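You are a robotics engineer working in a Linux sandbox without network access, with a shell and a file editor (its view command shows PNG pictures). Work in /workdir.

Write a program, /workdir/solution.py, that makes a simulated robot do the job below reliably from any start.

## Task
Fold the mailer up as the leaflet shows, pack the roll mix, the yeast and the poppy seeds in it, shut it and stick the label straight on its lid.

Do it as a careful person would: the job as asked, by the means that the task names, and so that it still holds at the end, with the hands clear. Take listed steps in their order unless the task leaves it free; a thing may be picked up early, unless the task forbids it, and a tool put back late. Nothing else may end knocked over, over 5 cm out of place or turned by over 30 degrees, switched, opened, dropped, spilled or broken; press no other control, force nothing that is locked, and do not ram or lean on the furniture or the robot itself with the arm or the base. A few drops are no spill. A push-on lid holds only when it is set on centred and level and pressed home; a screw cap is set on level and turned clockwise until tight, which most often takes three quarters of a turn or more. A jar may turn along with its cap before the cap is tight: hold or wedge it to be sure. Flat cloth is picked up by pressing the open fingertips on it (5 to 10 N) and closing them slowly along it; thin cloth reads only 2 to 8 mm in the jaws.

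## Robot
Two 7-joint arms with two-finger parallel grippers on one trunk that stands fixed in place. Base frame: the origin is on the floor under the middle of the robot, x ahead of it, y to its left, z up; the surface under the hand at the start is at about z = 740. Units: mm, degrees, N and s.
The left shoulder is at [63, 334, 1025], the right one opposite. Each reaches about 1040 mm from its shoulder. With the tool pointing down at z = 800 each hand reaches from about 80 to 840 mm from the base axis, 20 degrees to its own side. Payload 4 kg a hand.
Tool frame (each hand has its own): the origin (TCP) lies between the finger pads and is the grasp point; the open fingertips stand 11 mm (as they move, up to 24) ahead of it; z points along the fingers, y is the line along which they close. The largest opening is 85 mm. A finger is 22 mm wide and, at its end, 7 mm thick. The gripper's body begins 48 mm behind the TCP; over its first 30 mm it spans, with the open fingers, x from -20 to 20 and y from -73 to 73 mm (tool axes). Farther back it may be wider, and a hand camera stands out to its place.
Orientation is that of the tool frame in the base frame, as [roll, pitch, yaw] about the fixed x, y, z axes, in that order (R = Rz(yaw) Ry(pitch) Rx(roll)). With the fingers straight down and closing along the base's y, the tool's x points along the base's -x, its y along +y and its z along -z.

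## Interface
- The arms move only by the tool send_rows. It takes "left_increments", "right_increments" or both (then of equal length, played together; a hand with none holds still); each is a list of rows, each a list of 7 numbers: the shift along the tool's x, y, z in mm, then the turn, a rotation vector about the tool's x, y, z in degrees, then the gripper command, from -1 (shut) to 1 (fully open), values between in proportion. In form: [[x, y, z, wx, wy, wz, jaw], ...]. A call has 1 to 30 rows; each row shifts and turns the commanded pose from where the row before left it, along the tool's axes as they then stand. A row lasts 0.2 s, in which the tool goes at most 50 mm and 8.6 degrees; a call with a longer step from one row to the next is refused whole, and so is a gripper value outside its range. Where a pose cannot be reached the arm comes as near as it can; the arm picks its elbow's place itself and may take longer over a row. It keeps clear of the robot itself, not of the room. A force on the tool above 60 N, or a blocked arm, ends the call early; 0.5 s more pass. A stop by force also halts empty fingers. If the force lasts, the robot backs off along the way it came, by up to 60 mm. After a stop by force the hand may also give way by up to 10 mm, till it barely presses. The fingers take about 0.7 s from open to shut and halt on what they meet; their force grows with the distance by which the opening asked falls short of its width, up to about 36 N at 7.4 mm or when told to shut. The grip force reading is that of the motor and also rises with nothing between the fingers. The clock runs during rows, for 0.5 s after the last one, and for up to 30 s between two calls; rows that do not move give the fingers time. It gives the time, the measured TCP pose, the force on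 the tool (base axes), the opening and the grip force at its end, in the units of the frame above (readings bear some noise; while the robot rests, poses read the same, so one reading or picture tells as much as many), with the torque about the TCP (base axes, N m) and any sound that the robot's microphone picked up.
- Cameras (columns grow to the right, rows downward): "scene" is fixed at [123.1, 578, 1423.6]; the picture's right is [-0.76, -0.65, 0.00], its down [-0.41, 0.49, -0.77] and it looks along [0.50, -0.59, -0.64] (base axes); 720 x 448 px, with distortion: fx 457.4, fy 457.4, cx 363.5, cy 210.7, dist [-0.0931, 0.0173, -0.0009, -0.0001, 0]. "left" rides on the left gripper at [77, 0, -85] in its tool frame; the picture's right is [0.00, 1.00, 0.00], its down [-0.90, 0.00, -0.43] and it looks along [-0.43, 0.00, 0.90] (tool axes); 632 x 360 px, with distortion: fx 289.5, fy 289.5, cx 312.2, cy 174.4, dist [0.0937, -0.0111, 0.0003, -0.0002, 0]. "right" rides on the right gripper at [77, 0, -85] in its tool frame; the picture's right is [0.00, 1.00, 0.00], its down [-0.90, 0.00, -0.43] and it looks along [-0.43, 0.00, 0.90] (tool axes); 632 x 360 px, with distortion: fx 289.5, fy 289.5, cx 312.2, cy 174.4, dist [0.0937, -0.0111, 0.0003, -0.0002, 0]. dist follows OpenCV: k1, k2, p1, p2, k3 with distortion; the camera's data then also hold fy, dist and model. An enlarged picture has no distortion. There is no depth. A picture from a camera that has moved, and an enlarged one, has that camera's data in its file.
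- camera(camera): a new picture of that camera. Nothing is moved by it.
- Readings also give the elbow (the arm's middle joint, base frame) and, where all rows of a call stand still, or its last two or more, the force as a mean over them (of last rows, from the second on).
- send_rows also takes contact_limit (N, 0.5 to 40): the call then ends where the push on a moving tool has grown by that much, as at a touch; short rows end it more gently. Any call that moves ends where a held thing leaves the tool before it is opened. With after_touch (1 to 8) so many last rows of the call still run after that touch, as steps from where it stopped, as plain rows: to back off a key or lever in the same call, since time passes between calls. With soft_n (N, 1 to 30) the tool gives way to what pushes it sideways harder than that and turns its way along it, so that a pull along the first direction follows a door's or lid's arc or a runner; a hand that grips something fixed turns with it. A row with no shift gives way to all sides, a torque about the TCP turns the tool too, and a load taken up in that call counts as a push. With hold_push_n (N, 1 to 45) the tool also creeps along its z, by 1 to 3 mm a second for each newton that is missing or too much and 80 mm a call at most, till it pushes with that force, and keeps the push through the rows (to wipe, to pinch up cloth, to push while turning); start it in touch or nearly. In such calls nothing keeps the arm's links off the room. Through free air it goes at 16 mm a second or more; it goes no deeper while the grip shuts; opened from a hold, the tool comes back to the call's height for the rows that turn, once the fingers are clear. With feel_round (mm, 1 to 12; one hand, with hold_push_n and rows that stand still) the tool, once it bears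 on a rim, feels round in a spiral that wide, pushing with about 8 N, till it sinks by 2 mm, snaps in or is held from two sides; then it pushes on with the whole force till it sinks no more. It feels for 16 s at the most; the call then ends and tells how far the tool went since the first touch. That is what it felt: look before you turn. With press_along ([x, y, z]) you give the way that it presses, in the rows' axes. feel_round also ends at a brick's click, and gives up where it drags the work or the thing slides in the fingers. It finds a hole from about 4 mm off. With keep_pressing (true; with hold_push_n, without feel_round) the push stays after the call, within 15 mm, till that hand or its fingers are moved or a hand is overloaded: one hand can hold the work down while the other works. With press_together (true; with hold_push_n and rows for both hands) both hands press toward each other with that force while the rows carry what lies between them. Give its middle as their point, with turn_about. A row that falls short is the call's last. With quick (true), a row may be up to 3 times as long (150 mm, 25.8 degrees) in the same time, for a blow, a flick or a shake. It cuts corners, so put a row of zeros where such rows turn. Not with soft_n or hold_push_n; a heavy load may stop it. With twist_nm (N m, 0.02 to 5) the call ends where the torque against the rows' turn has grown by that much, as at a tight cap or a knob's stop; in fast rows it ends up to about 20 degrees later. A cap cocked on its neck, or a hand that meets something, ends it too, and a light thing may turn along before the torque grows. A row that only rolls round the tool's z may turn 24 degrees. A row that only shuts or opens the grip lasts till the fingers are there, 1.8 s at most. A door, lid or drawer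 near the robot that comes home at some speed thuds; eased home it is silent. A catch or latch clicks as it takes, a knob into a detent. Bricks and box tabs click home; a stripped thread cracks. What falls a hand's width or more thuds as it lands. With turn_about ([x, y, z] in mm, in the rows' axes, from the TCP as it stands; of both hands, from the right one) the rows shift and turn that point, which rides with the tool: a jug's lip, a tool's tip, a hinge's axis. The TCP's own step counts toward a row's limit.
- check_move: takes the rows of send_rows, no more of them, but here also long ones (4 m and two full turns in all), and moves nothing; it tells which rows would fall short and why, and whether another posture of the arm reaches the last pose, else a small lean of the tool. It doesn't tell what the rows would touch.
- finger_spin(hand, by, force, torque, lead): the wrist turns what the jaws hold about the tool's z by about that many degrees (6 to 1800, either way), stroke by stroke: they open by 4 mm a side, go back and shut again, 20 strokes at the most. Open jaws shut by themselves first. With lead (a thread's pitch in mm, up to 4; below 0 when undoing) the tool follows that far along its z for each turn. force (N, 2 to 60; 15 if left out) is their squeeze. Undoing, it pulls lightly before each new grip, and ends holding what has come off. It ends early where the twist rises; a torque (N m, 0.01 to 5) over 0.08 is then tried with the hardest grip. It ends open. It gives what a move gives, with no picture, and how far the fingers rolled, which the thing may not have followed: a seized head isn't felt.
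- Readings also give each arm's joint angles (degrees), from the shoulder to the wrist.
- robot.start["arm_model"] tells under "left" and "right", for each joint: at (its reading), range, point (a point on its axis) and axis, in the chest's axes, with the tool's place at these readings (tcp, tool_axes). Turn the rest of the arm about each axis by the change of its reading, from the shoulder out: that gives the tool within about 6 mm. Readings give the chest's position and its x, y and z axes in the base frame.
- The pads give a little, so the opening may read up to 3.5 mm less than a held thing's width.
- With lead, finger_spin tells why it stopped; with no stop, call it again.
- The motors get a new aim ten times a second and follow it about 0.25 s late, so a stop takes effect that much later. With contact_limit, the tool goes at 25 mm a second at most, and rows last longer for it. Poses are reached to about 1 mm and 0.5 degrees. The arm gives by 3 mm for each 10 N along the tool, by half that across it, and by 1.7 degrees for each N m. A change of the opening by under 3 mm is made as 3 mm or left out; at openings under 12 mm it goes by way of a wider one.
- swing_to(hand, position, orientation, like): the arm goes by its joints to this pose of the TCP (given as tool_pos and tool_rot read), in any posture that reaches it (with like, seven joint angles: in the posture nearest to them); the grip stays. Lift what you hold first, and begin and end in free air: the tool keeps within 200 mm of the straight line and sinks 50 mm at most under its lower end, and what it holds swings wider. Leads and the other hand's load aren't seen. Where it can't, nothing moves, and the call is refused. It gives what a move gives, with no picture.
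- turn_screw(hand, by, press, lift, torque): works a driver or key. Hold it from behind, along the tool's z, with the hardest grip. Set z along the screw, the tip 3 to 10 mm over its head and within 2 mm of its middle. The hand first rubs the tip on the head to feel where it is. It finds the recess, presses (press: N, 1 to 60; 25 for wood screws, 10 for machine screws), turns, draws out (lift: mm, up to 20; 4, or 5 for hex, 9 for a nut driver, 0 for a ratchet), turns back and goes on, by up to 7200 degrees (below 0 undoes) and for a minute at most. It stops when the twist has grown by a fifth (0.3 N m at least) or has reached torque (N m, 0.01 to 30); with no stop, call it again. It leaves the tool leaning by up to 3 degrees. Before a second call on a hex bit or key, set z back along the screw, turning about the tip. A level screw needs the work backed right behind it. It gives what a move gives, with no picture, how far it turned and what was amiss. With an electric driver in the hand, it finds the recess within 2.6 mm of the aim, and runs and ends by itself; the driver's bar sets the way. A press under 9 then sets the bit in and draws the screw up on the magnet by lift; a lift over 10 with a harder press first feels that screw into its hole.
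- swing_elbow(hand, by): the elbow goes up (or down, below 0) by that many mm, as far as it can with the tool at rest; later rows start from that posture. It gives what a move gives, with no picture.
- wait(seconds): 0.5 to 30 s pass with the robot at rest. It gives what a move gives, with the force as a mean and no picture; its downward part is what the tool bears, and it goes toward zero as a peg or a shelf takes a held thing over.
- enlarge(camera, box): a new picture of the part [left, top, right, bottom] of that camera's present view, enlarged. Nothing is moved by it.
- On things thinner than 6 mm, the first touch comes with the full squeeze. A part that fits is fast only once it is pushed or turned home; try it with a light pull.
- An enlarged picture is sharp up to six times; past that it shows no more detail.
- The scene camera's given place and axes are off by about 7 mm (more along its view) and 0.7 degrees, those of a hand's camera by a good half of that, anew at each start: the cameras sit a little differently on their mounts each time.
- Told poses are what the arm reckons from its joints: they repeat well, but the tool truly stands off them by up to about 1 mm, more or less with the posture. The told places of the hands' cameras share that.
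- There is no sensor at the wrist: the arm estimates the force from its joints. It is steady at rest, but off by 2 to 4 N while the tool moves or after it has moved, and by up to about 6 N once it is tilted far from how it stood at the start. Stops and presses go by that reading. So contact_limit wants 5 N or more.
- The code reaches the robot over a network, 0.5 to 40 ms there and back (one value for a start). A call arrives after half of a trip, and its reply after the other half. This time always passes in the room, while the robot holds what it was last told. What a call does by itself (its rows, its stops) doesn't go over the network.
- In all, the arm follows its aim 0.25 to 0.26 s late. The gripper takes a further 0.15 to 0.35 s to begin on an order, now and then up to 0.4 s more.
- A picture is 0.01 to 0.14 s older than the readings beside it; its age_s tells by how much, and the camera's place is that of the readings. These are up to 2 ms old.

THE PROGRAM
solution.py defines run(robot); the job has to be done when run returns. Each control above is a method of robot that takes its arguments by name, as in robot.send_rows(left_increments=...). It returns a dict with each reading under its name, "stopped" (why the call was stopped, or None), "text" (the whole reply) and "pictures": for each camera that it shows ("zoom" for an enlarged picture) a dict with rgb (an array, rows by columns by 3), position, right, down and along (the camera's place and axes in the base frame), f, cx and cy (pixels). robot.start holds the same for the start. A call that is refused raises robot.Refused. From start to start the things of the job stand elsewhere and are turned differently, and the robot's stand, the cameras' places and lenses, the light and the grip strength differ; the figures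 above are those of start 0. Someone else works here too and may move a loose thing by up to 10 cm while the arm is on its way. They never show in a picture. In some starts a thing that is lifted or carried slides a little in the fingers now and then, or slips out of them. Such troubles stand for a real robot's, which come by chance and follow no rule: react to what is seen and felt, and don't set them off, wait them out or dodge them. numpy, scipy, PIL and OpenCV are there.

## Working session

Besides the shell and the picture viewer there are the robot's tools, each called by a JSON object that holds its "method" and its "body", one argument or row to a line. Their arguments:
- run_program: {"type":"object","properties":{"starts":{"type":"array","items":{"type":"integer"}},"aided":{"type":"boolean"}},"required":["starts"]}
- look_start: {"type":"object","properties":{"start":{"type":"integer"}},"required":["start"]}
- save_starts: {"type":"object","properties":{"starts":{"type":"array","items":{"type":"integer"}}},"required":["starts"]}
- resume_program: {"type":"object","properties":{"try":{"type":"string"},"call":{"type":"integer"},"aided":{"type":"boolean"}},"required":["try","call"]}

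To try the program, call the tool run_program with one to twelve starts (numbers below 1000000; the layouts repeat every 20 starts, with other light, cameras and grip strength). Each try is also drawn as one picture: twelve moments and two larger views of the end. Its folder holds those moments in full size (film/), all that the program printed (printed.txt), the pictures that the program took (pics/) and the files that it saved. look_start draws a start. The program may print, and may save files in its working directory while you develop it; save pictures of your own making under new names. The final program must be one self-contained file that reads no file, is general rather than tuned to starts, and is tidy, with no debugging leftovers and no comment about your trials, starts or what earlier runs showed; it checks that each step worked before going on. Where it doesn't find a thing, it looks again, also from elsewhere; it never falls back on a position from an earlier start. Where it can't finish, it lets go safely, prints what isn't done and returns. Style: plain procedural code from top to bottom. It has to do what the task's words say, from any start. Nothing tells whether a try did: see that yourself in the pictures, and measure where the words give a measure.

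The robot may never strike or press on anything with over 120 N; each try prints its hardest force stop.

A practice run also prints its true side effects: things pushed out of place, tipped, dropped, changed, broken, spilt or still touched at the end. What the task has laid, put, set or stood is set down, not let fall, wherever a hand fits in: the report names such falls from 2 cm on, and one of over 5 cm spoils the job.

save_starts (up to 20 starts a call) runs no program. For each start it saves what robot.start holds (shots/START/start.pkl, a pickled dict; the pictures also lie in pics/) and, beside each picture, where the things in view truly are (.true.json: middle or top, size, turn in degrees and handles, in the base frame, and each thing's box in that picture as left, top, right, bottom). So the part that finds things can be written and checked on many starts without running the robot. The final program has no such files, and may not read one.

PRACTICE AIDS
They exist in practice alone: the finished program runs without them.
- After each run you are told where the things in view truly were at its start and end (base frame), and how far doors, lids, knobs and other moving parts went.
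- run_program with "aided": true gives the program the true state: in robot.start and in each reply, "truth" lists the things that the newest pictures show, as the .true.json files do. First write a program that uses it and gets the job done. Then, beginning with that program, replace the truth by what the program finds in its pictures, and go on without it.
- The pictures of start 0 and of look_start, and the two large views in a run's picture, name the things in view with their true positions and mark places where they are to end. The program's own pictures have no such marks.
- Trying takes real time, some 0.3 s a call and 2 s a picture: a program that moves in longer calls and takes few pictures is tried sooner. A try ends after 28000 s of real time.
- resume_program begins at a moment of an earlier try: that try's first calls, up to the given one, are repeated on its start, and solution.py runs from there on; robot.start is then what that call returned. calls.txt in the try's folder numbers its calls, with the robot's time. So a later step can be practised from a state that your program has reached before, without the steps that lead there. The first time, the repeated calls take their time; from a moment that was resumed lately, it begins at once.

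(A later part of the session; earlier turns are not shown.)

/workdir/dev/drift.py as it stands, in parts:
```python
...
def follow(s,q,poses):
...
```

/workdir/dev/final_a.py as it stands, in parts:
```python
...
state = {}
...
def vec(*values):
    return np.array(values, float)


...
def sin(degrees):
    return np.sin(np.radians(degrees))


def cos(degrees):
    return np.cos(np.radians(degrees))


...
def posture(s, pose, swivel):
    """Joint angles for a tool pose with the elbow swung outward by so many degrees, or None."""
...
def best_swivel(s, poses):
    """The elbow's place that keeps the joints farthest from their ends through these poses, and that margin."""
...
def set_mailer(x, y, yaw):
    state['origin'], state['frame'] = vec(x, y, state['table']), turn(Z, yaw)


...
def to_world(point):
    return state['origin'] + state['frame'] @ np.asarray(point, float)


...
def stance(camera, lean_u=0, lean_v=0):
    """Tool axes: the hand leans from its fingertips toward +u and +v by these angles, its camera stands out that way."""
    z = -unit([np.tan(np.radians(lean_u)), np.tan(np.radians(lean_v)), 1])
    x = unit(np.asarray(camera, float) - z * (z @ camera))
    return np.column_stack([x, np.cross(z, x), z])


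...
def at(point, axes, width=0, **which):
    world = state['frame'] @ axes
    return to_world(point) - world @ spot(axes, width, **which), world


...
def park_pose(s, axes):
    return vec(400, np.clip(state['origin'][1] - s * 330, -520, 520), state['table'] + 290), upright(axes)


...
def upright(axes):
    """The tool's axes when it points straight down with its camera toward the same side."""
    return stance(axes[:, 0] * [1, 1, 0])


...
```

```bash
cd /workdir; cat dev/drift.py dev/v.py dev/mk.sh dev/final.sh dev/devtools.py dev/dry.py
```

```text
exec(open('/workdir/dev/v.py').read())
np.set_printoptions(suppress=True,precision=0,linewidth=200)
def fk(s,q):
    a=np.array(q)*[s,1,-s,1,-s,1,-s]; F=np.eye(3); p=vec(60,-330*s,1025); ax=[];pt=[];el=None
    sg=[s,1,-s,1,-s,1,-s]
    for i,L in enumerate((420.8,314.3,309.5)):
        ax.append(F[:,2]*sg[2*i]);pt.append(p); F=F@turn(Z,a[2*i]); ax.append(F[:,1]);pt.append(p); F=F@turn(Y,a[2*i+1]); p=p+L*F[:,2]
        if i==0: el=p
    ax.append(F[:,2]*sg[6]);pt.append(p); F=F@turn(Z,a[6]+180)
    J=np.array([np.r_[np.cross(x,p-o)/1000,x] for x,o in zip(ax,pt)]).T
    return p,F,el,J
def follow(s,q,poses):
    q=np.array(q,float); a=fk(s,q)[:2]
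    for b in poses:
        for k in np.linspace(0,1,11)[1:]:
            t=blend(a,b,k)
            for _ in range(3):
                p,F,el,J=fk(s,q); e=np.r_[(t[0]-p)/1000,Rotation.from_matrix(t[1]@F.T).as_rotvec()]
                q+=np.degrees(np.linalg.pinv(J)@e)
        a=b
    return q,fk(s,q)[2]
if __name__=='__main__':
  state.update(table=740.)
  def pinch(angle,u=52):
    lid=-min(angle/8,10); tuck=angle+lid
    return at([u,59-114.7*sin(lid)-28*sin(tuck),59.7+114.7*cos(lid)+28*cos(tuck)],turn(X,tuck)@stance(X,76,0))
  set_mailer(417,-24,-90); print(fk(1,[-51,83,-79,110,3,32,-89])[::2], follow(1,[-51,83,-79,110,3,32,-89],[pinch(a) for a in range(0,123,6)]))
  set_mailer(419,28,-94); print(follow(1,[-43,84,-81,109,8,27,-94],[pinch(a) for a in range(0,123,6)]))
  for m in ((410,-50,-87),(420,30,-87),(420,60,-93),(470,100,-90),(520,30,-90),(520,140,-90),(520,-50,-90)):
    set_mailer(*m)
    for sw in (20,40):
        q=posture(1,pinch(0,130),sw); q1,e1=follow(1,q,[pinch(0)]); q2,e2=follow(1,q1,[pinch(a) for a in range(0,123,6)])
        print(m,sw,q,fk(1,q)[2],'->',q2,e2)
exec(open('/workdir/dev/offline.py').read())
for f in 'place fold pack shut label'.split(): exec(open(f'/workdir/dev/{f}.py').read())
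def note(*a): print(*a)
def load(run,start,n):
    f=glob.glob(f'/workdir/runs/{run:03d}_start{start}/p{n:03d}_*.pkl')[0]; d=pickle.load(open(f,'rb'))
    state.update(d['state']); state['reply']=d['reply']; p=dict(d['pic']); p['rgb']=cv2.imdecode(p['rgb'],1)
    return develop(d['hand'],p),d
#!/bin/sh
# [STOP=step] mk.sh [runnumber start step]  -> solution.py ; with args embeds that checkpoint and prints try + call
cd /workdir/dev
python3 - "$@" > /tmp/resume.py <<'Q'
import sys,glob,pickle,base64,zlib,os
print('STOP =',repr(os.environ.get('STOP')))
if len(sys.argv)>3:
    d='/workdir/runs/%03d_start%s'%(int(sys.argv[1]),sys.argv[2]); b=open(f'{d}/ck_{int(sys.argv[3]):02d}.pkl','rb').read()
    print('RESUME =',repr(base64.b64encode(zlib.compress(b)).decode())); print('try',d.split('/')[-1],'call',pickle.loads(b)[1],file=sys.stderr)
else: print('RESUME = None')
Q
cat core.py devtools.py /tmp/resume.py see.py place.py fold.py pack.py shut.py label.py main.py > ../solution.py
python3 -m py_compile ../solution.py; python3 /workdir/dev/undef.py ../solution.py; date +%T
#!/bin/sh
# the clean, self-contained program
cd /workdir/dev
cat head.py core.py see.py place.py fold.py pack.py shut.py label.py main.py | grep -v '# DEV$' > ../solution.py
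python3 -m py_compile ../solution.py; python3 undef.py ../solution.py; python3 unused.py ../solution.py; wc -l ../solution.py; date +%T


# ---------------------------------------------------------------- DEV
import time as _time, pickle as _pickle, base64 as _b64, copy as _copy, traceback as _tb
np.set_printoptions(suppress=True, linewidth=250, precision=1)
_D = {'n': 0, 'T': {}, 'poses': [], 'step': '', 'last': []}
OVERRIDE = False
def push(s): return -state['frame'].T @ force(s)
def note(*a):
    with open('log.txt', 'a') as f: print(round(state['reply']['time']), *a, file=f)
def trace(r, tracks, extra=None):
    rem = [l[:170] for l in r['text'].split('\n') if not l.startswith(('time', 'left_', 'right_', 'chest', 'left joints', 'right joints', 'stops so far'))]
    if extra: rem.append(extra)
    with open('trace.txt', 'a') as f:
        i = lambda v: ','.join(f'{x + 0.01:.0f}' for x in v)
        print(f"{r['time']:.1f}", _D['step'][:8], len(next(iter(tracks.values()))) if tracks else 'sw', *[f"{n[0].upper()} p {i(r[n + '_tool_pos'])} f {i(r[n + '_wrist_force'])} e {i(r[n + '_elbow'])} q {i(r[n + '_joint angles'])} |" for n in ('right', 'left')], 'STOP' * bool(r['stopped']), file=f)
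    if rem: note('  !', [x.replace('the held thing left the tool; the commanded pose is now the measured one', 'LEFT')[:130] for x in rem])
    if tracks and 'origin' in state: _D['poses'].append((_D['step'], mailer_pose(), dict(state['jaw']), tracks))
def truth(*cams):
    T = {}
    for c in cams or ('scene',):
        T.update({t['name']: t for t in state['robot'].camera(camera=c).get('truth', [])})
    return T
def short(n): return ''.join(w[0] for w in n.split()).upper().replace('M', '', 1)
def _angles(T):
    last = state.setdefault('true angles', {}); out = []
    for n, t in sorted(T.items()):
        if 'now' in t and abs(t['now'] - last.get(n, 0)) > 0.9: out.append(f"{short(n)}={t['now']:.0f}"); last[n] = t['now']
    return ' '.join(out)
def snapshot(): return _copy.deepcopy({k: v for k, v in state.items() if k not in ('robot', 'reply', 'room', 'bare')})
def keep(s, r):
    _D['n'] += 1; _D['T'] = {t['name']: t for t in r.get('truth', [])}; _D['last'].append(_D['n'])
    p = dict(r['pictures'][HANDS[s]]); p['rgb'] = cv2.imencode('.png', p['rgb'])[1]
    _pickle.dump(dict(hand=s, pic=p, truth=_D['T'], reply={k: v for k, v in state['reply'].items() if k != 'pictures' and k != 'truth'}, state=snapshot(), step=_D['step']), open(f"p{_D['n']:03d}_{_D['step']}.pkl", 'wb'))
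TRUE = {'front': 'front wall', 'back': 'back wall', 'tuck': 'tuck flap', 'left wing': 'left lid wing', 'right wing': 'right lid wing'}
def compare(before, found):
    values, doubt, matched, loose = state['fit']; T = _D['T']
    if 'mailer' not in T:
        note(f"look p{_D['n']} {found} m={matched:.2f} {values[:3]}", ' '.join(f"{short('m ' + n)}={v:.0f}~{d:.0f}" for n, v, d in zip(loose, values[3:], doubt[3:]))); return found
    m = T['mailer']; true = vec(*m['centre'][:2], m['yaw']); e = values[:3] - true; e[2] = wrap(e[2]); out = []
    for n, v, d in zip(loose, values[3:], doubt[3:]):
        t = T.get('mailer ' + TRUE.get(n, n), {}).get('now')
        if t is None or abs(t) > 2 or abs(v) > 3: out.append(f"{short('m ' + n)}={v:.0f}~{d:.0f}/{'?' if t is None else round(t)}")
        if t is not None and abs(t - v) > 8: out[-1] += '!'
    bad = not found or np.hypot(*e[:2]) > 4 or abs(e[2]) > 2
    note(f"look p{_D['n']} {'BAD ' if bad else ''}m={matched:.2f} at {true} err {e}", *out)
    if bad and OVERRIDE: set_mailer(*true); return True
    return found
def found_note(thing, place, score, matched, doubt):
    t = _D['T'].get(thing); e = ''
    if t: e = f"err {place[:2] - t['centre'][:2]} {wrap(place[2] - t['yaw'], 180):.0f} z{t['centre'][2] - 740:.0f} tilt {t['tilt']}"
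    note(f"find p{_D['n']} {thing} {place} s={score:.2f} m={matched:.2f} d={doubt[:2].max():.1f}", e)
def log(tag, *cams, snap=False):
    T = truth(*cams) if 'truth' in state['reply'] or state.get('aided') else {}
    i = lambda v: ','.join(f'{x + 0.01:.0f}' for x in v); m = T.get('mailer')
    note(tag, 'R', i(tip(1, state['jaw'][1])), 'f', i(push(1)), 'L', i(tip(-1, state['jaw'][-1])), 'f', i(push(-1)), '|', _angles(T), '|',
         *((i(to_mailer(np.array(m['centre']))), round(wrap(m['yaw'] - mailer_pose()[2])), m['tilt']) if m else ()))
    if snap: shot(tag)
    return T
def where(tag, name, *cams):
    t = truth(*cams).get(name) if state.get('aided') else None
    if t: note(tag, name, 'true', t['centre'], t['yaw'], 'in mailer', to_mailer(np.array(t['centre'])), round(wrap(t['yaw'] - mailer_pose()[2], 180)), 'tilt', t['tilt'])
def shot(tag, size=230, point=(0, 20, 60)):
    from PIL import Image
    p = state['scene']; d = to_world(point) - p['position']; z = d @ p['along']
    x, y, w = p['cx'] + p['f'] * (d @ p['right']) / z, p['cy'] + p['f'] * (d @ p['down']) / z, p['f'] * size / z
    x, y = np.clip(x, w, 720 - w), np.clip(y, w * .625, 448 - w * .625)
    r = state['robot'].enlarge(camera='scene', box=[int(x - w), int(y - w * .625), int(x + w), int(y + w * .625)])
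    state['n'] = state.get('n', 0) + 1
    Image.fromarray(r['pictures']['zoom']['rgb']).save(f"s{state['n']:02d}_{tag.split()[0]}.png")
class Counted:
    def __init__(s, robot, n): s.r, s.n, s.start, s.Refused = robot, n, robot.start, robot.Refused
    def __getattr__(s, k):
        def f(**kw):
            s.n += 1
            return getattr(s.r, k)(**kw)
        return f
def skip_step(index, step, arguments):
    name = f"{index:02d}{step.__name__}"
    if RESUME:
        import zlib
        first, n, saved = _pickle.loads(zlib.decompress(_b64.b64decode(RESUME)))
        if index < first: return True
        if index == first: state.update(saved); state['robot'] = Counted(state['robot'], n); _D['n'] = 500
    elif index == 0:
        start = state['robot'].start; state['robot'] = Counted(state['robot'], 0); state['aided'] = 'truth' in start
        state['scene'] = {k: v for k, v in start['pictures']['scene'].items() if k != 'rgb'}
    _pickle.dump(_D['poses'], open('poses.pkl', 'wb'))
    if STOP and index > int(STOP): return True
    _pickle.dump((index, state['robot'].n, {k: v for k, v in state.items() if k not in ('robot', 'reply')}), open(f'ck_{index:02d}.pkl', 'wb'))
    _D['step'] = name; note('==', name, *arguments)
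def failed_note():
    note('FAILED', [l.strip() for l in _tb.format_exc().splitlines() if l.startswith('  File') or 'Failed' in l or 'Refused' in l][-5:])
    if 'origin' in state: log('failed', 'scene', 'left', 'right', snap=True)
import sys,os,pickle,warnings; os.chdir('/tmp')
src=open('/workdir/solution.py').read(); exec(src); exec(open('/workdir/dev/layouts.py').read())
class Fake:
    class Refused(Exception): pass
    def __init__(r,start): r.start=dict(start); r.rep={k:v for k,v in start.items() if k!='pictures'}; r.rep.update(stopped=None,text='heard: click click')
    def put(r,n,p,R):
        r.rep=dict(r.rep); r.rep[n+'_tool_pos']=p; r.rep[n+'_tool_rot']=Rotation.from_matrix(R).as_euler('xyz',degrees=True)
    def send_rows(r,**k):
        for s,n in HANDS.items():
            p,R=state['aim'][s]
            for row in k[n+'_increments']:
                assert np.linalg.norm(row[:3])<=50 and np.linalg.norm(row[3:6])<=8.6 and -1<=row[6]<=1
                p=p+R@row[:3]; R=R@Rotation.from_rotvec(row[3:6],degrees=True).as_matrix()
                if any(row[:6]) and (row is k[n+'_increments'][-1] or np.random.rand()<.25):
                    m=best_swivel(s,[(p,R)])[1]; key=(_D['step'],n[0]); REACH[key]=min(REACH.get(key,99),m)
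            r.put(n,p,R); r.rep[n+'_gripper_width']=state['jaw'][s]+2.8
        r.rep['time']+=len(k['left_increments'])*.2+.5; return r.rep
    def swing_to(r,hand,position,like,orientation):
        r.put(hand,np.array(position),Rotation.from_euler('xyz',orientation,degrees=True).as_matrix()); r.rep['time']+=6; return r.rep
def go(n,files):
    global photograph,look,press_down,push,log,where,note,find_pack,find_label,REACH,keep
    REACH={}; S=pickle.load(open(f'/workdir/shots/{n}/start.pkl','rb')); begin(Fake(S)); _D['poses']=[]
    out=[]; note=lambda *a: out.append(' '.join(map(str,a))) if a[0] in('goal','edge','heading','grip') else None
    log=where=lambda *a,**k:None; look=lambda *a:True; press_down=lambda *a:None; push=lambda s:vec(9*-s,9,-9)
    find_pack,find_label=FP,FL
    V=list(files)
    def photograph(s):
        if not V: return None
        reply,pic=V.pop([v[0] for v in V].index(s))[1:]; keepr=state['reply']; state['reply']=reply; p=develop(s,pic); state['reply']=keepr; return p
    global hanging_label,label_on_lid,agreement
    agreement=lambda p,n,sol: -np.linalg.norm(sol[0,[0,2]].mean(0)[:2]-state['packs'][n][:2])
    hanging_label=lambda c: vec(0,0,0)
    def label_on_lid(): return vec(22,2,0) if any(o.startswith('heading') for o in out) else None
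    def fp(name,*a):
        p=state['packs'][name]
        return vec(*p[:2],-90*(name!='roll mix')) if in_tray(name) else p
    for _,f,*args in STEPS:
        _D['step']=f.__name__+''.join(map(str,args)); f(*args)
        if f is survey:
            find_pack=fp; find_label=lambda *a: state['feeder']
    print(n,round(state['reply']['time']),' | '.join(o[:24] for o in out if o[:4]!='grip')); print('    ',{k:round(max(v,-99)) for k,v in REACH.items() if v<3})
FP,FL=find_pack,find_label
def files052(n):
    V=pickle.load(open(f'/workdir/runs/052_start{n}/views.pkl','rb')); out=[]
    for i in range(0,6,2):
        r={}
        for v in V[i:i+2]: h=HANDS[v[1]]; r.update({h+'_tool_pos':v[4][0],h+'_tool_rot':Rotation.from_matrix(v[4][1]).as_euler('xyz',degrees=True),h+'_gripper_width':85})
        out+=[(v[1],r,v[2]) for v in V[i:i+2]]
    return out
if __name__=='__main__':
    for n in map(int,sys.argv[1:]): go(n,files052(n))
```

```bash
cd /workdir; cat runs/066_start228/printed.txt; wc -l runs/066_start228/calls.txt; tail -90 runs/066_start228/calls.txt | cut -c1-150; ls runs/066_start228/pics | tail -12; cat runs/066_start221/printed.txt
```

```text
Could not break the creases of the front and back walls: the mailer is not seen.
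Could not fold in the right ears: the right hand cannot reach a pose.
Could not fold in the right ears: the right hand cannot reach a pose.
Could not fold in the right ears: the right hand cannot reach a pose.
Could not fold in the right ears: the right hand cannot reach a pose.
Not done: fold in the right ears; fold up and lock the right side; make room on the left; fold up and lock the left side; pack the roll mix; pack the yeast; pack the poppy seeds; fold the left wing; fold the tuck flap; fold the right wing; shut the lid; bring the box into place for the label; lay the label on the lid; press the label on straight.
445 runs/066_start228/calls.txt
356 574.8 s send_rows
357 577.1 s send_rows
358 579.6 s send_rows
359 582.9 s send_rows
360 586.0 s send_rows
361 586.9 s send_rows
362 587.8 s send_rows
363 589.3 s send_rows
364 590.2 s swing_to
365 592.5 s send_rows
366 594.1 s send_rows
367 594.1 s camera
368 595.5 s send_rows
369 601.2 s send_rows
370 602.1 s send_rows
371 603.0 s send_rows
372 603.9 s send_rows
373 604.6 s send_rows
374 605.9 s send_rows
375 606.9 s swing_to
376 608.5 s send_rows
377 609.4 s send_rows
378 609.4 s camera
379 611.6 s send_rows
380 616.9 s send_rows
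381 623.4 s send_rows
382 626.5 s send_rows
383 628.5 s send_rows
384 632.4 s send_rows
385 634.7 s send_rows
386 637.1 s send_rows
387 640.2 s send_rows
388 643.5 s send_rows
389 644.4 s send_rows
390 645.3 s send_rows
391 646.6 s send_rows
392 647.5 s swing_to
393 649.1 s send_rows
394 650.0 s send_rows
395 650.0 s camera
396 651.6 s send_rows
397 657.3 s send_rows
398 658.2 s send_rows
399 659.1 s send_rows
400 660.0 s send_rows
401 660.7 s send_rows
402 662.2 s send_rows
403 663.1 s swing_to
404 665.4 s send_rows
405 667.0 s send_rows
406 667.0 s camera
407 669.2 s send_rows
408 674.5 s send_rows
409 681.0 s send_rows
410 684.1 s send_rows
411 686.3 s send_rows
412 689.9 s send_rows
413 692.2 s send_rows
414 694.6 s send_rows
415 697.1 s send_rows
416 700.5 s send_rows
417 701.4 s send_rows
418 702.3 s send_rows
419 703.8 s send_rows
420 704.8 s swing_to
421 707.0 s send_rows
422 708.7 s send_rows
423 708.7 s camera
424 710.0 s send_rows
425 715.8 s send_rows
426 716.7 s send_rows
427 717.6 s send_rows
428 718.5 s send_rows
429 719.2 s send_rows
430 720.5 s send_rows
431 721.4 s swing_to
432 723.6 s send_rows
433 725.3 s send_rows
434 725.3 s camera
435 727.5 s send_rows
436 732.8 s send_rows
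437 739.3 s send_rows
438 742.4 s send_rows
439 744.5 s send_rows
440 746.5 s send_rows
441 747.6 s send_rows
442 749.9 s send_rows
443 752.2 s send_rows
444 755.0 s send_rows
445 758.4 s send_rows
411_left.json
411_left.png
422_right.json
422_right.png
441_left.json
441_left.png
452_right.json
452_right.png
470_left.json
470_left.png
482_right.json
482_right.png
Could not fold up and lock the right side: maximum recursion depth exceeded.
The mailer is folded, packed, shut and labelled.
```

```bash
cd /workdir; cat dev/see.py
```

```text
# ---------------------------------------------------------------- the shapes of things

def slab(outline, low, high):
    """The corners of a convex plate, padded to a common count."""
    outline = list(outline) + [outline[-1]] * (8 - len(outline))
    return np.array([(u, v, z) for z in (low, high) for u, v in outline], float)


def rectangle(left, right, near, far):
    return [(left, near), (right, near), (right, far), (left, far)]


def mailer_panels():
    """For each panel of the blank: the panel that it hangs on, a point of that crease, its direction, and the corners."""
    panels = {'base': (None, (0, 0), X, rectangle(-98, 98, -59, 59)),
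              'front': ('base', (0, -59), -X, rectangle(-95, 95, -116, -59)),
              'back': ('base', (0, 59), X, rectangle(-95, 95, 59, 117)),
              'lid': ('back', (0, 117), X, rectangle(-87, 87, 117, 231.7)),
              'tuck': ('lid', (0, 231.7), X, [(-82, 231.7), (82, 231.7), (82, 262), (76, 277), (61, 283), (-61, 283), (-76, 277), (-82, 262)])}
    for s, side in HANDS.items():
        for name, parent, outline in (
                ('front ear', 'front', [(95, -62), (149.5, -62), (149.5, -100), (124, -113.5), (95, -115)]),
                ('back ear', 'back', [(95, 62), (149.5, 62), (149.5, 100), (124, 113.5), (95, 115)]),
                ('wing', 'lid', [(87, 121), (103, 128), (118, 141), (129, 155), (135, 169), (135, 208), (87, 225)]),
                ('outer wall', 'base', rectangle(98, 156.4, -60, 60)),
                ('wall top', side + ' outer wall', rectangle(156.4, 163.2, -56, 56)),
                ('inner wall', side + ' wall top', [(163.2, -56), (219.3, -53), (219.3, 53), (163.2, 56)])):
            panels[f'{side} {name}'] = (parent, (outline[0][0] * s, 0), -Y * s, [(u * s, v) for u, v in outline])
    return {name: (parent, vec(*point, 1.5), axis, slab(outline, 0, 3)) for name, (parent, point, axis, outline) in panels.items()}


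PANELS = mailer_panels()
# Light things look so many pixels larger all round than they are.
GLARE = 0.5
CELL = 4.0
GRID = np.meshgrid(np.arange(60, 1060, CELL), np.arange(-800, 800, CELL), indexing='ij')


def mailer_shape(angles):
    """The corners of all panels in the mailer's frame, with the creases at these angles."""
    frames = {None: (np.eye(3), np.zeros(3))}
    for name, (parent, point, axis, _) in PANELS.items():
        axes, origin = frames[parent]
        bend = cv2.Rodrigues(axis * np.radians(angles.get(name, 0)))[0]
        frames[name] = axes @ bend, origin + axes @ (point - bend @ point)
    return np.array([PANELS[name][3] @ frames[name][0].T + frames[name][1] for name in PANELS])


def box_shape(length, width, height, foot=0):
    return slab(rectangle(-length / 2, length / 2, -width / 2, width / 2), foot, height)[None]


def placed(shape, place):
    """A shape that stands on the table at x, y and yaw."""
    x, y, yaw = place[:3]
    return shape @ np.array([[cos(yaw), sin(yaw), 0], [-sin(yaw), cos(yaw), 0], [0, 0, 1]]) + [x, y, state['table']]


def hand_shape(s, whole):
    """Blocks that enclose a hand's fingers and knuckles and, for the whole hand, its camera and the forearm."""
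    position, axes = measured(s)
    gap = max(opening(s), 0) / 2
    ahead = tip_length(2 * gap)
    blocks = [slab(rectangle(-13, 13, k * (gap - 2), k * (gap + 15)), ahead - 42, ahead + 2) for k in (1, -1)]
    blocks += [slab(rectangle(-20, 20, k * (gap - 8), k * (gap + 45)), -60, ahead - 36) for k in (1, -1)]
    if whole:
        blocks += [slab(rectangle(-50, 100, -50, 50), -175, -80), slab(rectangle(-45, 45, -65, 65), -100, -45),
                   slab(rectangle(-50, 50, -50, 50), -240, -175)]
    return np.array(blocks) @ axes.T + position


# ---------------------------------------------------------------- pictures

def in_camera(picture, points, mount=None):
    mount = state['mount'][picture['hand']] if mount is None else mount
    return ((points - picture['position']) @ picture['axes'] - mount[:3]) @ cv2.Rodrigues(np.radians(mount[3:]))[0]


def project(picture, points, mount=None):
    local = in_camera(picture, points, mount)
    return local[..., :2] / np.maximum(local[..., 2:], 8) * picture['focal'] + picture['centre']


def draw(corners, size, scale=1):
    """The mask of convex solids whose corners are given in pixels."""
    mask = np.zeros((size[0] // scale, size[1] // scale), np.uint8)
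    for solid in (((corners + 0.5) / scale - 0.5) * 8).round().astype(np.int32):
        cv2.fillConvexPoly(mask, cv2.convexHull(solid), 1, shift=3)
    return mask


def sample(image, pixels):
    pixels = pixels.astype(np.float32)
    return cv2.remap(image, pixels[..., 0], pixels[..., 1], cv2.INTER_LINEAR)


def develop(s, shot):
    """A camera's picture without the lens's distortion, with its colours apart from their brightness."""
    lens = np.array([[shot['f'], 0, shot['cx']], [0, shot.get('fy', shot['f']), shot['cy']], [0, 0, 1]])
    rgba = np.dstack([shot['rgb'], np.ones(shot['rgb'].shape[:2])]).astype(np.float32)
    rgba = cv2.undistort(rgba, lens, np.array(shot.get('dist', np.zeros(5)), float))
    red, green, blue = np.log(cv2.GaussianBlur(rgba[..., :3], (0, 0), 1.1) + 3).transpose(2, 0, 1)
    picture = dict(hand=s, position=np.array(shot['position']), axes=np.column_stack([shot['right'], shot['down'], shot['along']]),
                   focal=lens.diagonal()[:2], centre=lens[:2, 2], rgb=cv2.GaussianBlur(rgba[..., :3], (0, 0), 0.7),
                   red=red - green, yellow=green - blue, light=green)
    hands = np.vstack([hand_shape(s, False), hand_shape(-s, True)])
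    hands = hands[in_camera(picture, hands)[..., 2].max(1) > 30]
    picture['seen'] = cv2.erode(((rgba[..., 3] > 0.99) > draw(project(picture, hands), green.shape)).astype(np.float32), np.ones((5, 5)))
    return picture


def photograph(s):
    stay(0.4)
    reply = state['robot'].camera(camera=HANDS[s])
    keep(s, reply)  # DEV
    return develop(s, reply['pictures'][HANDS[s]])


def ramp(values, low, high):
    return np.clip((values - low) / (high - low), 0, 1)


def likeness(picture, thing):
    """How much each pixel has the colour of a thing, from 0 to 1."""
    if thing not in picture:
        red, yellow = (picture[tint] - card for tint, card in zip(('red', 'yellow'), state['card'][picture['hand']]))
        blue = np.where(picture['light'] < 5.35, -red - yellow, 0)
        if thing == 'card':
            like = ramp(yellow - red, -0.125, -0.035) * ramp(yellow, -0.19, -0.11) * ramp(yellow - red, 0.36, 0.28)
        elif thing == 'wood':
            light = picture['light'] - np.percentile(picture['light'], 80)
            like = (red > -0.1) & (yellow - red < -0.06) & (light < -0.1) & (light > -1.7)
        elif thing == 'yeast':
            washed_out = ramp(yellow - red, 0.03, 0.09) * ramp(picture['red'], 0.1, 0.06) * ramp(picture['light'], 5.25, 5.35)
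            like = np.maximum(ramp(yellow - red, 0.16, 0.36), washed_out)
        elif thing == 'poppy seeds':
            like = ramp(blue, 0.5, 0.7) * ramp(picture['light'], 3.6, 4)
        else:
            like = ramp(red, -0.04, -0.1) * ramp(yellow, 0.05, -0.05) * ramp(picture['light'], 4.75, 5.05) * ramp(blue, 0.8, 0.68)
            like = cv2.morphologyEx(like.astype(np.float32), cv2.MORPH_CLOSE, np.ones((7, 7)))
        picture[thing] = like.astype(np.float32)
    return picture[thing]


def agreement(pictures, thing, solids):
    """How many more pixels inside the outline of these solids have the thing's colour than lack it."""
    total = 0
    for picture in pictures:
        if thing + ' votes' not in picture:
            votes = (2 * likeness(picture, thing) - 1) * picture['seen']
            picture[thing + ' votes'] = cv2.resize(votes, (votes.shape[1] // 2, votes.shape[0] // 2), interpolation=cv2.INTER_AREA)
        mask = draw(project(picture, solids), picture['seen'].shape, 2)
        total += 4 * cv2.mean(picture[thing + ' votes'], mask)[0] * cv2.countNonZero(mask)
    return total


def find_edges(picture, thing, corners, reach):
    """Search across a drawn outline for the thing's edge.

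    Returns how each point of the outline that was matched follows from the corners, the outline's normal there,
    the edge's distance along that normal from the picture's corner, and the share of the visible outline that was matched."""
    size, flat = picture['seen'].shape, corners.reshape(-1, 2)
    mixes, normals = [], []
    for first, solid in zip(range(0, len(flat), corners.shape[1]), corners):
        hull = first + cv2.convexHull(solid.astype(np.float32), returnPoints=False)[:, 0]
        for a, b in zip(hull, np.roll(hull, -1)):
            side = flat[b] - flat[a]
            count = int(min(np.hypot(*side) / 4, 150))
            mixes += [(a, b, (k + 0.5) / count) for k in range(count)]
            normals += [unit([side[1], -side[0]]) for _ in range(min(count, 1))] * count
    mixes, normals = np.reshape(mixes, (-1, 3)), np.reshape(normals, (-1, 2))
    points = on_outline(corners, mixes)
    steps = np.arange(-reach - 3, reach + 3.1, 0.5)
    lines = points[:, None] + normals[:, None] * steps[:, None]
    free = np.zeros(0, bool) if not len(mixes) else (
        (sample(picture['seen'], lines).min(1) > 0.99)
        & (sample(draw(corners, size), points[:, None] + normals[:, None] * vec(2, 4.5)[:, None]).max(1) == 0))
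    if not free.any():
        return mixes[free], normals[free], np.zeros(0), 0
    mixes, normals, points, lines = mixes[free], normals[free], points[free], lines[free]
    like, rgb = sample(likeness(picture, thing), lines), sample(picture['rgb'], lines)
    gate = np.clip(like[:, 1:-11] + like[:, :-12] - like[:, 11:-1] - like[:, 12:], 0, 2) / 2
    strength = gate ** 2 * (np.linalg.norm(rgb[:, 5:-7] - rgb[:, 7:-5], axis=2) + 6)
    best = strength.argmax(1)[:, None]
    weight = np.maximum(strength - 0.6 * strength.max(1, keepdims=True), 0) * (abs(np.arange(strength.shape[1]) - best) <= 4) + 1e-9
    offset = weight @ steps[6:-6] / weight.sum(1) - GLARE
    good = (np.take_along_axis(gate, best, 1)[:, 0] > 0.4) & (abs(offset) < reach - 0.3)
    return mixes[good], normals[good], ((points * normals).sum(1) + offset)[good], len(good)


def on_outline(corners, mixes):
    flat, share = corners.reshape(-1, 2), mixes[:, 2:]
    return flat[mixes[:, 0].astype(int)] * (1 - share) + flat[mixes[:, 1].astype(int)] * share


def fit(pictures, thing, outlines, guess, spread, reaches=(12, 7, 4, 3)):
    """Refine the numbers that describe a thing until its outlines, one for each picture, lie on its edges.

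    Returns the numbers, their uncertainty and the share of the visible outline that was matched."""
    guess, spread = np.array(guess, float), np.array(spread, float)
    values = guess.copy()
    for reach in reaches:
        edges = [find_edges(picture, thing, corners, reach) for picture, corners in zip(pictures, outlines(values))]

        def misses(values):
            return np.concatenate([(on_outline(corners, mixes) * normals).sum(1) - distance
                                   for corners, (mixes, normals, distance, _) in zip(outlines(values), edges)])

        miss = misses(values)
        slopes = np.column_stack([(misses(values + step) - miss) * 20 for step in np.diag(spread / 20)])
        change = np.zeros(len(values))
        for _ in range(8):
            weighted = slopes.T / (1 + ((miss + slopes @ change) / (reach / 4)) ** 2) / 4
            normal = weighted @ slopes + np.eye(len(values))
            change = -np.linalg.solve(normal, weighted @ miss + (values - guess) / spread)
        values += change * spread
    matched = (abs(miss + slopes @ change) < 1.8).sum() / max(1, sum(edge[3] for edge in edges))
    return values, spread * np.sqrt(np.linalg.inv(normal).diagonal()), matched


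# ---------------------------------------------------------------- finding things

def top_view(pictures, thing, height=0):
    """How much a level plane has a thing's colour, as the mean of the pictures, and where it is seen at all."""
    points = np.dstack([*GRID, np.full(GRID[0].shape, state['table'] + height)])
    total, count = 0, 0
    for picture in pictures:
        pixels = project(picture, points)
        seen = sample(picture['seen'], pixels) > 0.99
        total, count = total + sample(likeness(picture, thing), pixels) * seen, count + seen
    return (total / np.maximum(count, 1)).astype(np.float32), count > 0


def on_grid(points):
    return (points[..., 1::-1] - [GRID[1][0, 0], GRID[0][0, 0]]) / CELL


def footprint(shape, place, margin=0):
    mask = draw(on_grid(placed(shape, place)), GRID[0].shape)
    return clearance(mask == 0) <= margin


def around(place, radius):
    return np.hypot(GRID[0] - place[0], GRID[1] - place[1]) < radius


def clearance(free):
    return np.minimum(cv2.distanceTransform(free.astype(np.uint8), cv2.DIST_L2, 5), 500) * CELL


def locate(pictures, thing, shape, yaws, allowed=True):
    """The place where a shape's plan best covers a patch of a thing's colour, and how well it does, up to 1."""
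    like, seen = top_view(pictures, thing, shape[..., 2].max())
    half = int(np.hypot(shape[..., 0], shape[..., 1]).max() / CELL) + 6
    best = (-np.inf,)
    for yaw in yaws:
        plan = draw(placed(shape, (0, 0, yaw))[..., 1::-1] / CELL + half, (2 * half + 1,) * 2).astype(np.float32)
        rim = cv2.dilate(plan, np.ones((11, 11))) - cv2.dilate(plan, np.ones((5, 5)))
        score = cv2.filter2D((like - 0.5) * seen, -1, plan / plan.sum() - rim / rim.sum(), borderType=cv2.BORDER_CONSTANT) * allowed
        best = max(best, (score.max(), GRID[0].flat[score.argmax()], GRID[1].flat[score.argmax()], yaw))
    return vec(*best[1:]), best[0]


def find(pictures, thing, shape, yaws, allowed=True):
    """The place of a rigid thing on the table, or None."""
    place, score = locate(pictures, thing, shape, yaws, allowed)
    place, doubt, matched = fit(pictures, thing, lambda values: [project(picture, placed(shape, values)) for picture in pictures],
                                place, [8, 8, 10], (14, 8, 5, 3))
    found_note(thing, place, score, matched, doubt)  # DEV
    return place if score > 0.5 and matched > 0.25 and score + matched > 1.05 and doubt[:2].max() < 3 else None


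def guess_tint(pictures):
    """How a camera shows card, going by the table's wood, which fills most of its pictures and is a little redder."""
    red, yellow, light = (np.concatenate([picture[key][picture['seen'] > 0] for picture in pictures]) for key in ('red', 'yellow', 'light'))
    warm = (red > 0.08) & (red + yellow > 0.3)
    low, high = np.percentile(light[warm], [15, 45])
    wood = warm & (light > low) & (light < high)
    return vec(np.median(red[wood]) - 0.07, np.median(yellow[wood]) + 0.07)


def calibrate(pictures):
    """Find the flat blank in views from several sides, and by it how each camera truly sits and how it shows card."""
    state['card'] = {s: guess_tint([picture for picture in pictures if picture['hand'] == s]) for s in HANDS}
    blank = mailer_shape({})
    place, _ = locate(pictures, 'card', blank, range(-180, 180, 4))
    tints = {s: [] for s in HANDS}
    for picture in pictures:
        inside = draw(project(picture, placed(blank, place)), picture['seen'].shape) * picture['seen'] > 0
        tints[picture['hand']] += list(zip(picture['red'][inside], picture['yellow'][inside]))
        del picture['card']
    state['card'].update({s: np.median(tints[s], 0) for s in HANDS if len(tints[s]) > 2000})

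    def outlines(values):
        mounts = {1: values[3:9], -1: values[9:]}
        return [project(picture, placed(blank, values), mounts[picture['hand']]) for picture in pictures]

    values, _, matched = fit(pictures, 'card', outlines, [*place] + [0] * 12,
                             [20, 20, 6] + [3, 3, 4, 0.4, 0.4, 0.4] * 2, (14, 10, 7, 4, 3, 3))
    note(f'calibrate {values} {matched:.2f}')  # DEV
    check(matched > 0.7, 'the blank is not found')
    state['mount'] = {1: values[3:9], -1: values[9:]}
    set_mailer(*values[:3])


def expect(spread, angles):
    """Note at about what angles creases now stand; the next looks measure those that have a spread."""
    state['creases'].update({name: (angle, spread) for name, angle in angles.items()})


def angle_of(crease):
    return state['creases'].get(crease, (0, 0))[0]


def present_shape():
    return mailer_shape({name: angle_of(name) for name in state['creases']})


def match_mailer(pictures, widely):
    """Fit the mailer's place and its creases' angles to the pictures."""
    angles = {name: angle for name, (angle, _) in state['creases'].items()}
    loose = [name for name, (_, spread) in state['creases'].items() if spread]
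    guess = vec(*mailer_pose(), *[angles[name] for name in loose])
    held = state['hold'] is not None
    spread = vec(*((3, 3, 1.5) if held else (8, 8, 3)), *[state['creases'][name][1] for name in loose])

    def solids(values):
        return placed(mailer_shape({**angles, **dict(zip(loose, values[3:]))}), values)

    if widely and not held:
        shape, shifts = present_shape(), range(-140, 141, 20)
        guess[:3] = max((guess[:3] + [x, y, yaw] for x in shifts for y in shifts for yaw in range(-30, 31, 15)),
                        key=lambda place: agreement(pictures, 'card', placed(shape, place)))
    values = guess
    for scale in (2, 1, 0.5):
        for step in np.diag(spread * scale)[3 * held:]:
            values = max((values + step * k for k in (0, 1, -1, 2, -2)),
                         key=lambda v: agreement(pictures, 'card', solids(v)) - 15 * (((v - guess) / spread) ** 2).sum())
    values, doubt, matched = fit(pictures, 'card', lambda v: [project(picture, solids(v)) for picture in pictures], values, spread, (8, 5, 3, 3))
    state['fit'] = (values, doubt, matched, loose)  # DEV
    if matched < 0.6 or doubt[:2].max() > 2.5:
        return False
    set_mailer(*values[:3])
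    state['creases'].update({name: (angle, min(before, 3 + 2 * after))
                             for name, angle, before, after in zip(loose, values[3:], spread[3:], doubt[3:])})
    return True


def look(*hands):
    pictures = [photograph(s) for s in hands]
    before = snapshot()  # DEV
    return compare(before, match_mailer(pictures, False) or match_mailer(pictures, True))  # DEV
    return match_mailer(pictures, False) or match_mailer(pictures, True)


def view(s):
    """Look at the mailer from above the hand's side of it, and from elsewhere if need be."""
    axes = upright(state['aim'][s][1])
    nearer = 140 if axes[:, 0] @ state['frame'][:, 0] * s < -0.5 and state['hold'] is None else 0
    for u, v, z in ((150, 0, 265), (200, -70, 330), (170, 70, 330)):
        hover(s, (to_world([(u - nearer) * s, v, z]), axes))
        if look(s):
            return
    raise Failed('the mailer is not seen')


def look_down(s, place):
    """A picture from nearly straight over a place on the table."""
    axes = upright(state['aim'][s][1])
    rise(130, s)
    hover(s, (vec(*state['aim'][s][0][:2], state['table'] + 275), axes), in_reach(s, (vec(*place[:2], state['table'] + 290), axes)))
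    return photograph(s)


def turn_hand(s, width, *poses):
    """Turn a hand at its parking place toward the work to come."""
    state['jaw'][s] = float(width)
    park(s)
    swing(s, park_pose(s, poses[0][1]), *poses)


def hover(s, *poses):
    """Go through free air; where the joints come to their ends on the way, turn the hand round first."""
    try:
        move(s, *poses)
    except OutOfReach:
        turn_hand(s, state['jaw'][s], poses[-1])
        move(s, poses[-1])


def prepare(s, width, *poses):
    turn_hand(s, width, *poses)
    view(s)
```

```bash
cd /workdir; cat > /tmp/e.py <<'E'
__name__='x'
exec(open('/workdir/dev/drift.py').read())
state.update(table=740.)
def wiper(s,end, angle, clear=0):
    dodge = np.interp(angle, [40, 100], [0, 1]) * (end > 0)
    axes = stance(vec(s * cos(60 * dodge), -sin(60 * dodge), 0), (30 - 10 * dodge) * s, np.interp(angle, [0, 50], [0, -14]) * (end > 0))
    along, outward = vec(s * cos(angle), -end * sin(angle), 0), vec(s * sin(angle), end * cos(angle), 0)
    x, y, _ = axes.T @ outward
    radius, height = np.interp(angle, [0, 60], [46, 42]), np.interp(angle, [60, 100], [30, 22])
    return at(vec(95 * s, 60 * end, height) + along * radius + outward * (1.5 + 11 * abs(x) + 8 * abs(y) + clear), axes)
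def span(s,p): return np.linalg.norm(p[0]-309.5*p[1][:,2]-vec(60,-330*s,1025))
for m in ((414,11,-97),(414,11,-90),(410,-50,-90),(410,-50,-97)):
  for s in (1,):
    set_mailer(*m); leaning=stance(X*s,30*s,0)
    plan=[wiper(s,1,-45),wiper(s,1,125),wiper(s,-1,125)]
    sw=best_swivel(s,plan)
    p0=park_pose(s,plan[0][1]); q=posture(s,p0,best_swivel(s,[p0]+plan)[0]); print(m,sw,q)
    seq=[('view',(to_world([150*s,0,265]),upright(plan[0][1])))]
    for end in (1,-1):
        seq+=[('hi',at([165*s,6+119*end,160],leaning)),('lo',at([125*s,6+119*end,30],leaning))]+[(a,wiper(s,end,a)) for a in (-35,0,40,80,125,80,50)]+[('o1',at([170*s,50*end,50],leaning)),('o2',at([180*s,50*end,160],leaning))]
    for n,p in seq:
        q,e=follow(s,q,[p]); print('  ',n,q,round(span(s,p)),e)
E
python3 /tmp/e.py
```

```text
(414, 11, -97) (30, np.float64(13.460789425690962)) [ -62.   22.  -85.  103.   22.   76. -126.]
   view [ -20.   26.  -71.   99.   26.   74. -154.] 483 [ 233. -392. 1403.]
   hi [ -43.   50.  -75.  103.   29.   48. -132.] 467 [ 296. -551. 1294.]
   lo [ -31.   59.  -59.  107.   40.   29. -138.] 445 [ 371. -515. 1240.]
   -35 [ -31.   57.  -57.  112.   41.   25. -140.] 418 [ 363. -509. 1255.]
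   0 [ -33.   55.  -57.  118.   41.   21. -141.] 388 [ 348. -515. 1269.]
   40 [ -14.   40.  -30.  133.   45.  -10. -147.] 309 [ 323. -396. 1347.]
   80 [   6.   36.  -20.  136.   11.  -13. -169.] 293 [ 303. -304. 1367.]
   125 [  19.   35.  -15.  132.   -7.   -9. -181.] 317 [ 290. -253. 1368.]
   80 [   6.   36.  -20.  136.   10.  -13. -169.] 293 [ 303. -304. 1367.]
   50 [  -5.   37.  -22.  136.   34.  -15. -151.] 292 [ 315. -352. 1359.]
   o1 [ -41.   53.  -63.  122.   43.   24. -142.] 367 [ 316. -549. 1277.]
   o2 [ -52.   47.  -82.  117.   30.   42. -138.] 397 [ 250. -571. 1313.]
   hi [ -64.   33. -100.  142.   23.   25. -148.] 261 [ 162. -535. 1378.]
   lo [  -4.   38.  -30.  149.   29.  -19. -144.] 219 [ 317. -347. 1358.]
   -35 [  -7.   38.  -32.  147.   32.  -16. -145.] 233 [ 318. -363. 1356.]
   0 [ -17.   40.  -38.  143.   37.   -8. -146.] 254 [ 318. -411. 1347.]
   40 [ -21.   42.  -42.  138.   39.   -2. -146.] 280 [ 324. -433. 1336.]
   80 [ -18.   44.  -43.  133.   38.    0. -147.] 307 [ 339. -423. 1326.]
   125 [ -11.   45.  -40.  131.   35.   -1. -149.] 322 [ 350. -387. 1325.]
   80 [ -18.   44.  -43.  133.   38.    0. -147.] 307 [ 339. -423. 1326.]
   50 [ -21.   43.  -43.  137.   38.   -1. -146.] 287 [ 326. -434. 1334.]
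   o1 [ -34.   41.  -53.  140.   40.    4. -144.] 269 [ 289. -487. 1341.]
   o2 [ -61.   38.  -91.  133.   25.   32. -141.] 309 [ 187. -557. 1356.]
(414, 11, -90) (20, np.float64(16.441267221026635)) [ -58.   15.  -74.  103.   15.   73. -110.]
   view [ -16.   26.  -65.   97.   24.   73. -143.] 496 [ 234. -381. 1405.]
   hi [ -36.   51.  -69.   94.   22.   53. -120.] 506 [ 322. -524. 1292.]
   lo [ -27.   61.  -57.   99.   31.   35. -123.] 483 [ 387. -496. 1231.]
   -35 [ -28.   59.  -57.  105.   32.   31. -125.] 455 [ 378. -497. 1244.]
   0 [ -31.   57.  -57.  111.   32.   28. -125.] 426 [ 363. -510. 1256.]
   40 [ -24.   46.  -44.  126.   39.    3. -131.] 344 [ 338. -454. 1316.]
   80 [  -3.   38.  -28.  131.    9.   -6. -158.] 318 [ 319. -342. 1357.]
   125 [  11.   37.  -20.  129.   -7.   -5. -171.] 333 [ 307. -280. 1362.]
   80 [  -3.   38.  -28.  131.    9.   -6. -158.] 318 [ 319. -342. 1357.]
   50 [ -16.   42.  -36.  130.   32.   -5. -138.] 325 [ 330. -408. 1338.]
   o1 [ -38.   55.  -61.  115.   33.   31. -125.] 408 [ 332. -541. 1267.]
   o2 [ -46.   47.  -75.  109.   23.   47. -123.] 436 [ 272. -550. 1314.]
   hi [ -62.   35.  -92.  136.   15.   31. -128.] 292 [ 172. -542. 1371.]
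   lo [ -19.   41.  -42.  144.   28.   -6. -132.] 248 [ 324. -419. 1340.]
   -35 [ -21.   43.  -44.  141.   29.   -2. -132.] 263 [ 326. -430. 1335.]
   0 [ -28.   45.  -48.  137.   31.    5. -130.] 288 [ 325. -468. 1322.]
   40 [ -28.   47.  -50.  132.   31.    9. -129.] 315 [ 332. -476. 1311.]
   80 [ -24.   49.  -49.  127.   30.   11. -131.] 340 [ 349. -458. 1303.]
   125 [ -17.   49.  -47.  125.   29.    9. -133.] 350 [ 362. -422. 1303.]
   80 [ -24.   49.  -49.  127.   30.   11. -131.] 340 [ 349. -458. 1303.]
   50 [ -28.   48.  -50.  131.   30.   10. -130.] 322 [ 335. -474. 1309.]
   o1 [ -39.   46.  -57.  133.   30.   15. -126.] 309 [ 297. -520. 1317.]
   o2 [ -57.   39.  -83.  126.   17.   37. -123.] 345 [ 204. -550. 1354.]
(410, -50, -90) (30, np.float64(11.66495381235461)) [ -71.   22.  -84.  103.   22.   76. -109.]
   view [ -31.   24.  -72.  101.   24.   72. -137.] 472 [ 206. -419. 1409.]
   hi [ -45.   53.  -73.   94.   25.   57. -116.] 505 [ 298. -568. 1278.]
   lo [ -36.   63.  -61.  101.   34.   40. -120.] 476 [ 362. -550. 1219.]
   -35 [ -37.   61.  -61.  106.   35.   36. -122.] 449 [ 351. -553. 1231.]
   0 [ -41.   59.  -61.  112.   35.   33. -122.] 422 [ 332. -568. 1241.]
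   40 [ -39.   50.  -51.  127.   44.    9. -127.] 339 [ 310. -530. 1298.]
   80 [ -17.   38.  -32.  134.   18.   -5. -156.] 301 [ 310. -406. 1355.]
   125 [  -2.   36.  -25.  133.    1.   -6. -169.] 307 [ 310. -339. 1363.]
   80 [ -17.   38.  -32.  134.   18.   -5. -156.] 301 [ 310. -406. 1355.]
   50 [ -32.   44.  -42.  132.   40.   -0. -136.] 317 [ 309. -483. 1328.]
   o1 [ -48.   58.  -66.  115.   36.   37. -121.] 408 [ 298. -596. 1249.]
   o2 [ -56.   50.  -79.  109.   25.   52. -118.] 437 [ 241. -595. 1297.]
   hi [ -76.   40.  -96.  136.   19.   40. -122.] 293 [ 127. -595. 1345.]
   lo [ -36.   44.  -47.  146.   38.    1. -130.] 240 [ 294. -501. 1330.]
   -35 [ -37.   45.  -50.  143.   38.    4. -129.] 255 [ 295. -511. 1323.]
   0 [ -43.   48.  -54.  138.   38.   12. -127.] 284 [ 288. -545. 1305.]
   40 [ -43.   50.  -56.  133.   37.   16. -126.] 310 [ 297. -549. 1295.]
   80 [ -37.   51.  -55.  129.   36.   16. -128.] 331 [ 320. -529. 1289.]
   125 [ -30.   50.  -52.  128.   36.   13. -132.] 335 [ 341. -492. 1293.]
   80 [ -37.   51.  -55.  129.   36.   16. -128.] 331 [ 320. -529. 1289.]
   50 [ -42.   50.  -56.  132.   36.   17. -127.] 316 [ 301. -547. 1293.]
   o1 [ -53.   50.  -63.  133.   35.   23. -122.] 310 [ 253. -588. 1296.]
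   o2 [ -69.   43.  -87.  126.   20.   44. -117.] 348 [ 165. -597. 1333.]
(410, -50, -97) (0, np.float64(8.169994615850385)) [ -8.   6.  -0. 103.   0.  71. -89.]
   view [  11.   10.  -12.  104.    2.   66. -121.] 459 [ 129. -316. 1440.]
   hi [-19.  29. -14. 102. -30.  53. -72.] 468 [ 254. -395. 1393.]
   lo [-16.  44. -18. 108. -35.  31. -64.] 441 [ 343. -409. 1326.]
   -35 [-17.  43. -21. 113. -36.  28. -62.] 413 [ 333. -415. 1334.]
   0 [-21.  41. -23. 119. -38.  25. -58.] 384 [ 319. -431. 1340.]
   40 [-36.  46. -47. 134. -44.  -4. -46.] 302 [ 303. -509. 1319.]
   80 [-32.  51. -61. 139. -64. -28. -81.] 274 [ 336. -504. 1291.]
   125 [ -24.   53.  -65.  137.  -71.  -37. -102.] 288 [ 369. -467. 1275.]
   80 [-32.  51. -62. 139. -64. -28. -81.] 274 [ 336. -504. 1291.]
   50 [-37.  48. -53. 138. -49. -14. -54.] 282 [ 309. -520. 1306.]
   o1 [-25.  37. -21. 122. -38.  29. -55.] 368 [ 289. -437. 1361.]
   o2 [-24.  22. -17. 116. -32.  49. -66.] 399 [ 201. -394. 1416.]
   hi [-29.   3. -20. 142. -43.  45. -54.] 259 [  78. -340. 1445.]
   lo [ -13.   36.  -19.  152. -122.   22.   24.] 205 [ 302. -385. 1365.]
   -35 [ -17.   36.  -24.  149. -117.   18.   19.] 220 [ 299. -401. 1364.]
   0 [ -31.   40.  -38.  144. -100.    7.    4.] 246 [ 291. -471. 1347.]
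   40 [ -44.   51.  -59.  140. -105.  -13.    8.] 273 [ 296. -556. 1291.]
   80 [ -40.   53.  -59.  135. -106.  -15.    7.] 297 [ 319. -544. 1279.]
   125 [ -30.   50.  -54.  134. -101.  -10.   -2.] 305 [ 340. -494. 1293.]
   80 [ -40.   53.  -59.  135. -106.  -15.    7.] 297 [ 319. -544. 1279.]
   50 [ -44.   52.  -60.  138. -106.  -14.    9.] 280 [ 300. -558. 1285.]
   o1 [ -57.   54.  -71.  140. -116.  -23.   21.] 269 [ 246. -615. 1273.]
   o2 [ -72.   52. -101.  133. -142.  -46.   33.] 311 [ 164. -645. 1284.]
```

```bash
cd /workdir; sed -n 300,356p runs/066_start228/calls.txt | tr '\n' ';'; echo; grep -h "out of reach\|STOP" -r runs/06[0-5]*/log.txt | cut -c1-230 | sort | uniq | head -40
```

```text
300 457.5 s send_rows;301 458.4 s send_rows;302 459.1 s send_rows;303 460.0 s send_rows;304 460.7 s send_rows;305 461.6 s send_rows;306 462.3 s send_rows;307 463.2 s send_rows;308 463.9 s send_rows;309 464.9 s send_rows;310 466.9 s send_rows;311 469.2 s send_rows;312 471.5 s send_rows;313 473.1 s send_rows;314 473.1 s camera;315 475.7 s send_rows;316 478.2 s swing_to;317 480.5 s send_rows;318 482.1 s send_rows;319 482.1 s camera;320 484.3 s send_rows;321 489.6 s send_rows;322 496.1 s send_rows;323 499.2 s send_rows;324 501.3 s send_rows;325 503.8 s send_rows;326 507.9 s send_rows;327 514.4 s send_rows;328 516.5 s send_rows;329 518.0 s send_rows;330 520.1 s send_rows;331 521.8 s send_rows;332 521.8 s camera;333 524.0 s send_rows;334 525.8 s send_rows;335 527.5 s send_rows;336 529.0 s swing_to;337 531.2 s send_rows;338 532.9 s send_rows;339 532.9 s camera;340 534.5 s send_rows;341 540.2 s send_rows;342 541.1 s send_rows;343 542.0 s send_rows;344 542.9 s send_rows;345 543.6 s send_rows;346 545.4 s send_rows;347 547.2 s swing_to;348 549.5 s send_rows;349 551.1 s send_rows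;350 551.1 s camera;351 553.3 s send_rows;352 558.6 s send_rows;353 565.1 s send_rows;354 568.2 s send_rows;355 570.3 s send_rows;356 574.8 s send_rows;
707   ! ['left hand out of reach, approached as far as the arm can: row 3 (row 3: joint 4 at its end (1 is at the shoulder); short by 9.0 mm']
708   ! ['left hand out of reach, approached as far as the arm can: row 1 (row 1: joint 4 at its end (1 is at the shoulder); short by 18.0 m']
854   ! ['left hand out of reach, approached as far as the arm can: row 5 (row 5: joint 7 at its end (1 is at the shoulder); short by 4.0 mm']
855   ! ['left hand out of reach, approached as far as the arm can: row 1 (row 1: joint 7 at its end (1 is at the shoulder); short by 3.0 mm']
864   ! ['left hand out of reach, approached as far as the arm can: row 3 (row 3: joint 6, 7 at its end (1 is at the shoulder); short by 10.']
865   ! ['left hand out of reach, approached as far as the arm can: row 1 (row 1: joint 6, 7 at its end (1 is at the shoulder); short by 11.']
866   ! ['left hand out of reach, approached as far as the arm can: row 1 (row 1: joint 6, 7 at its end (1 is at the shoulder); short by 13.']
887   ! ['left hand out of reach, approached as far as the arm can: row 1 (row 1: joint 6, 7 at its end (1 is at the shoulder); short by 18.']
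887   ! ['left hand out of reach, approached as far as the arm can: row 4 (row 4: joint 6, 7 at its end (1 is at the shoulder); short by 12.']
```

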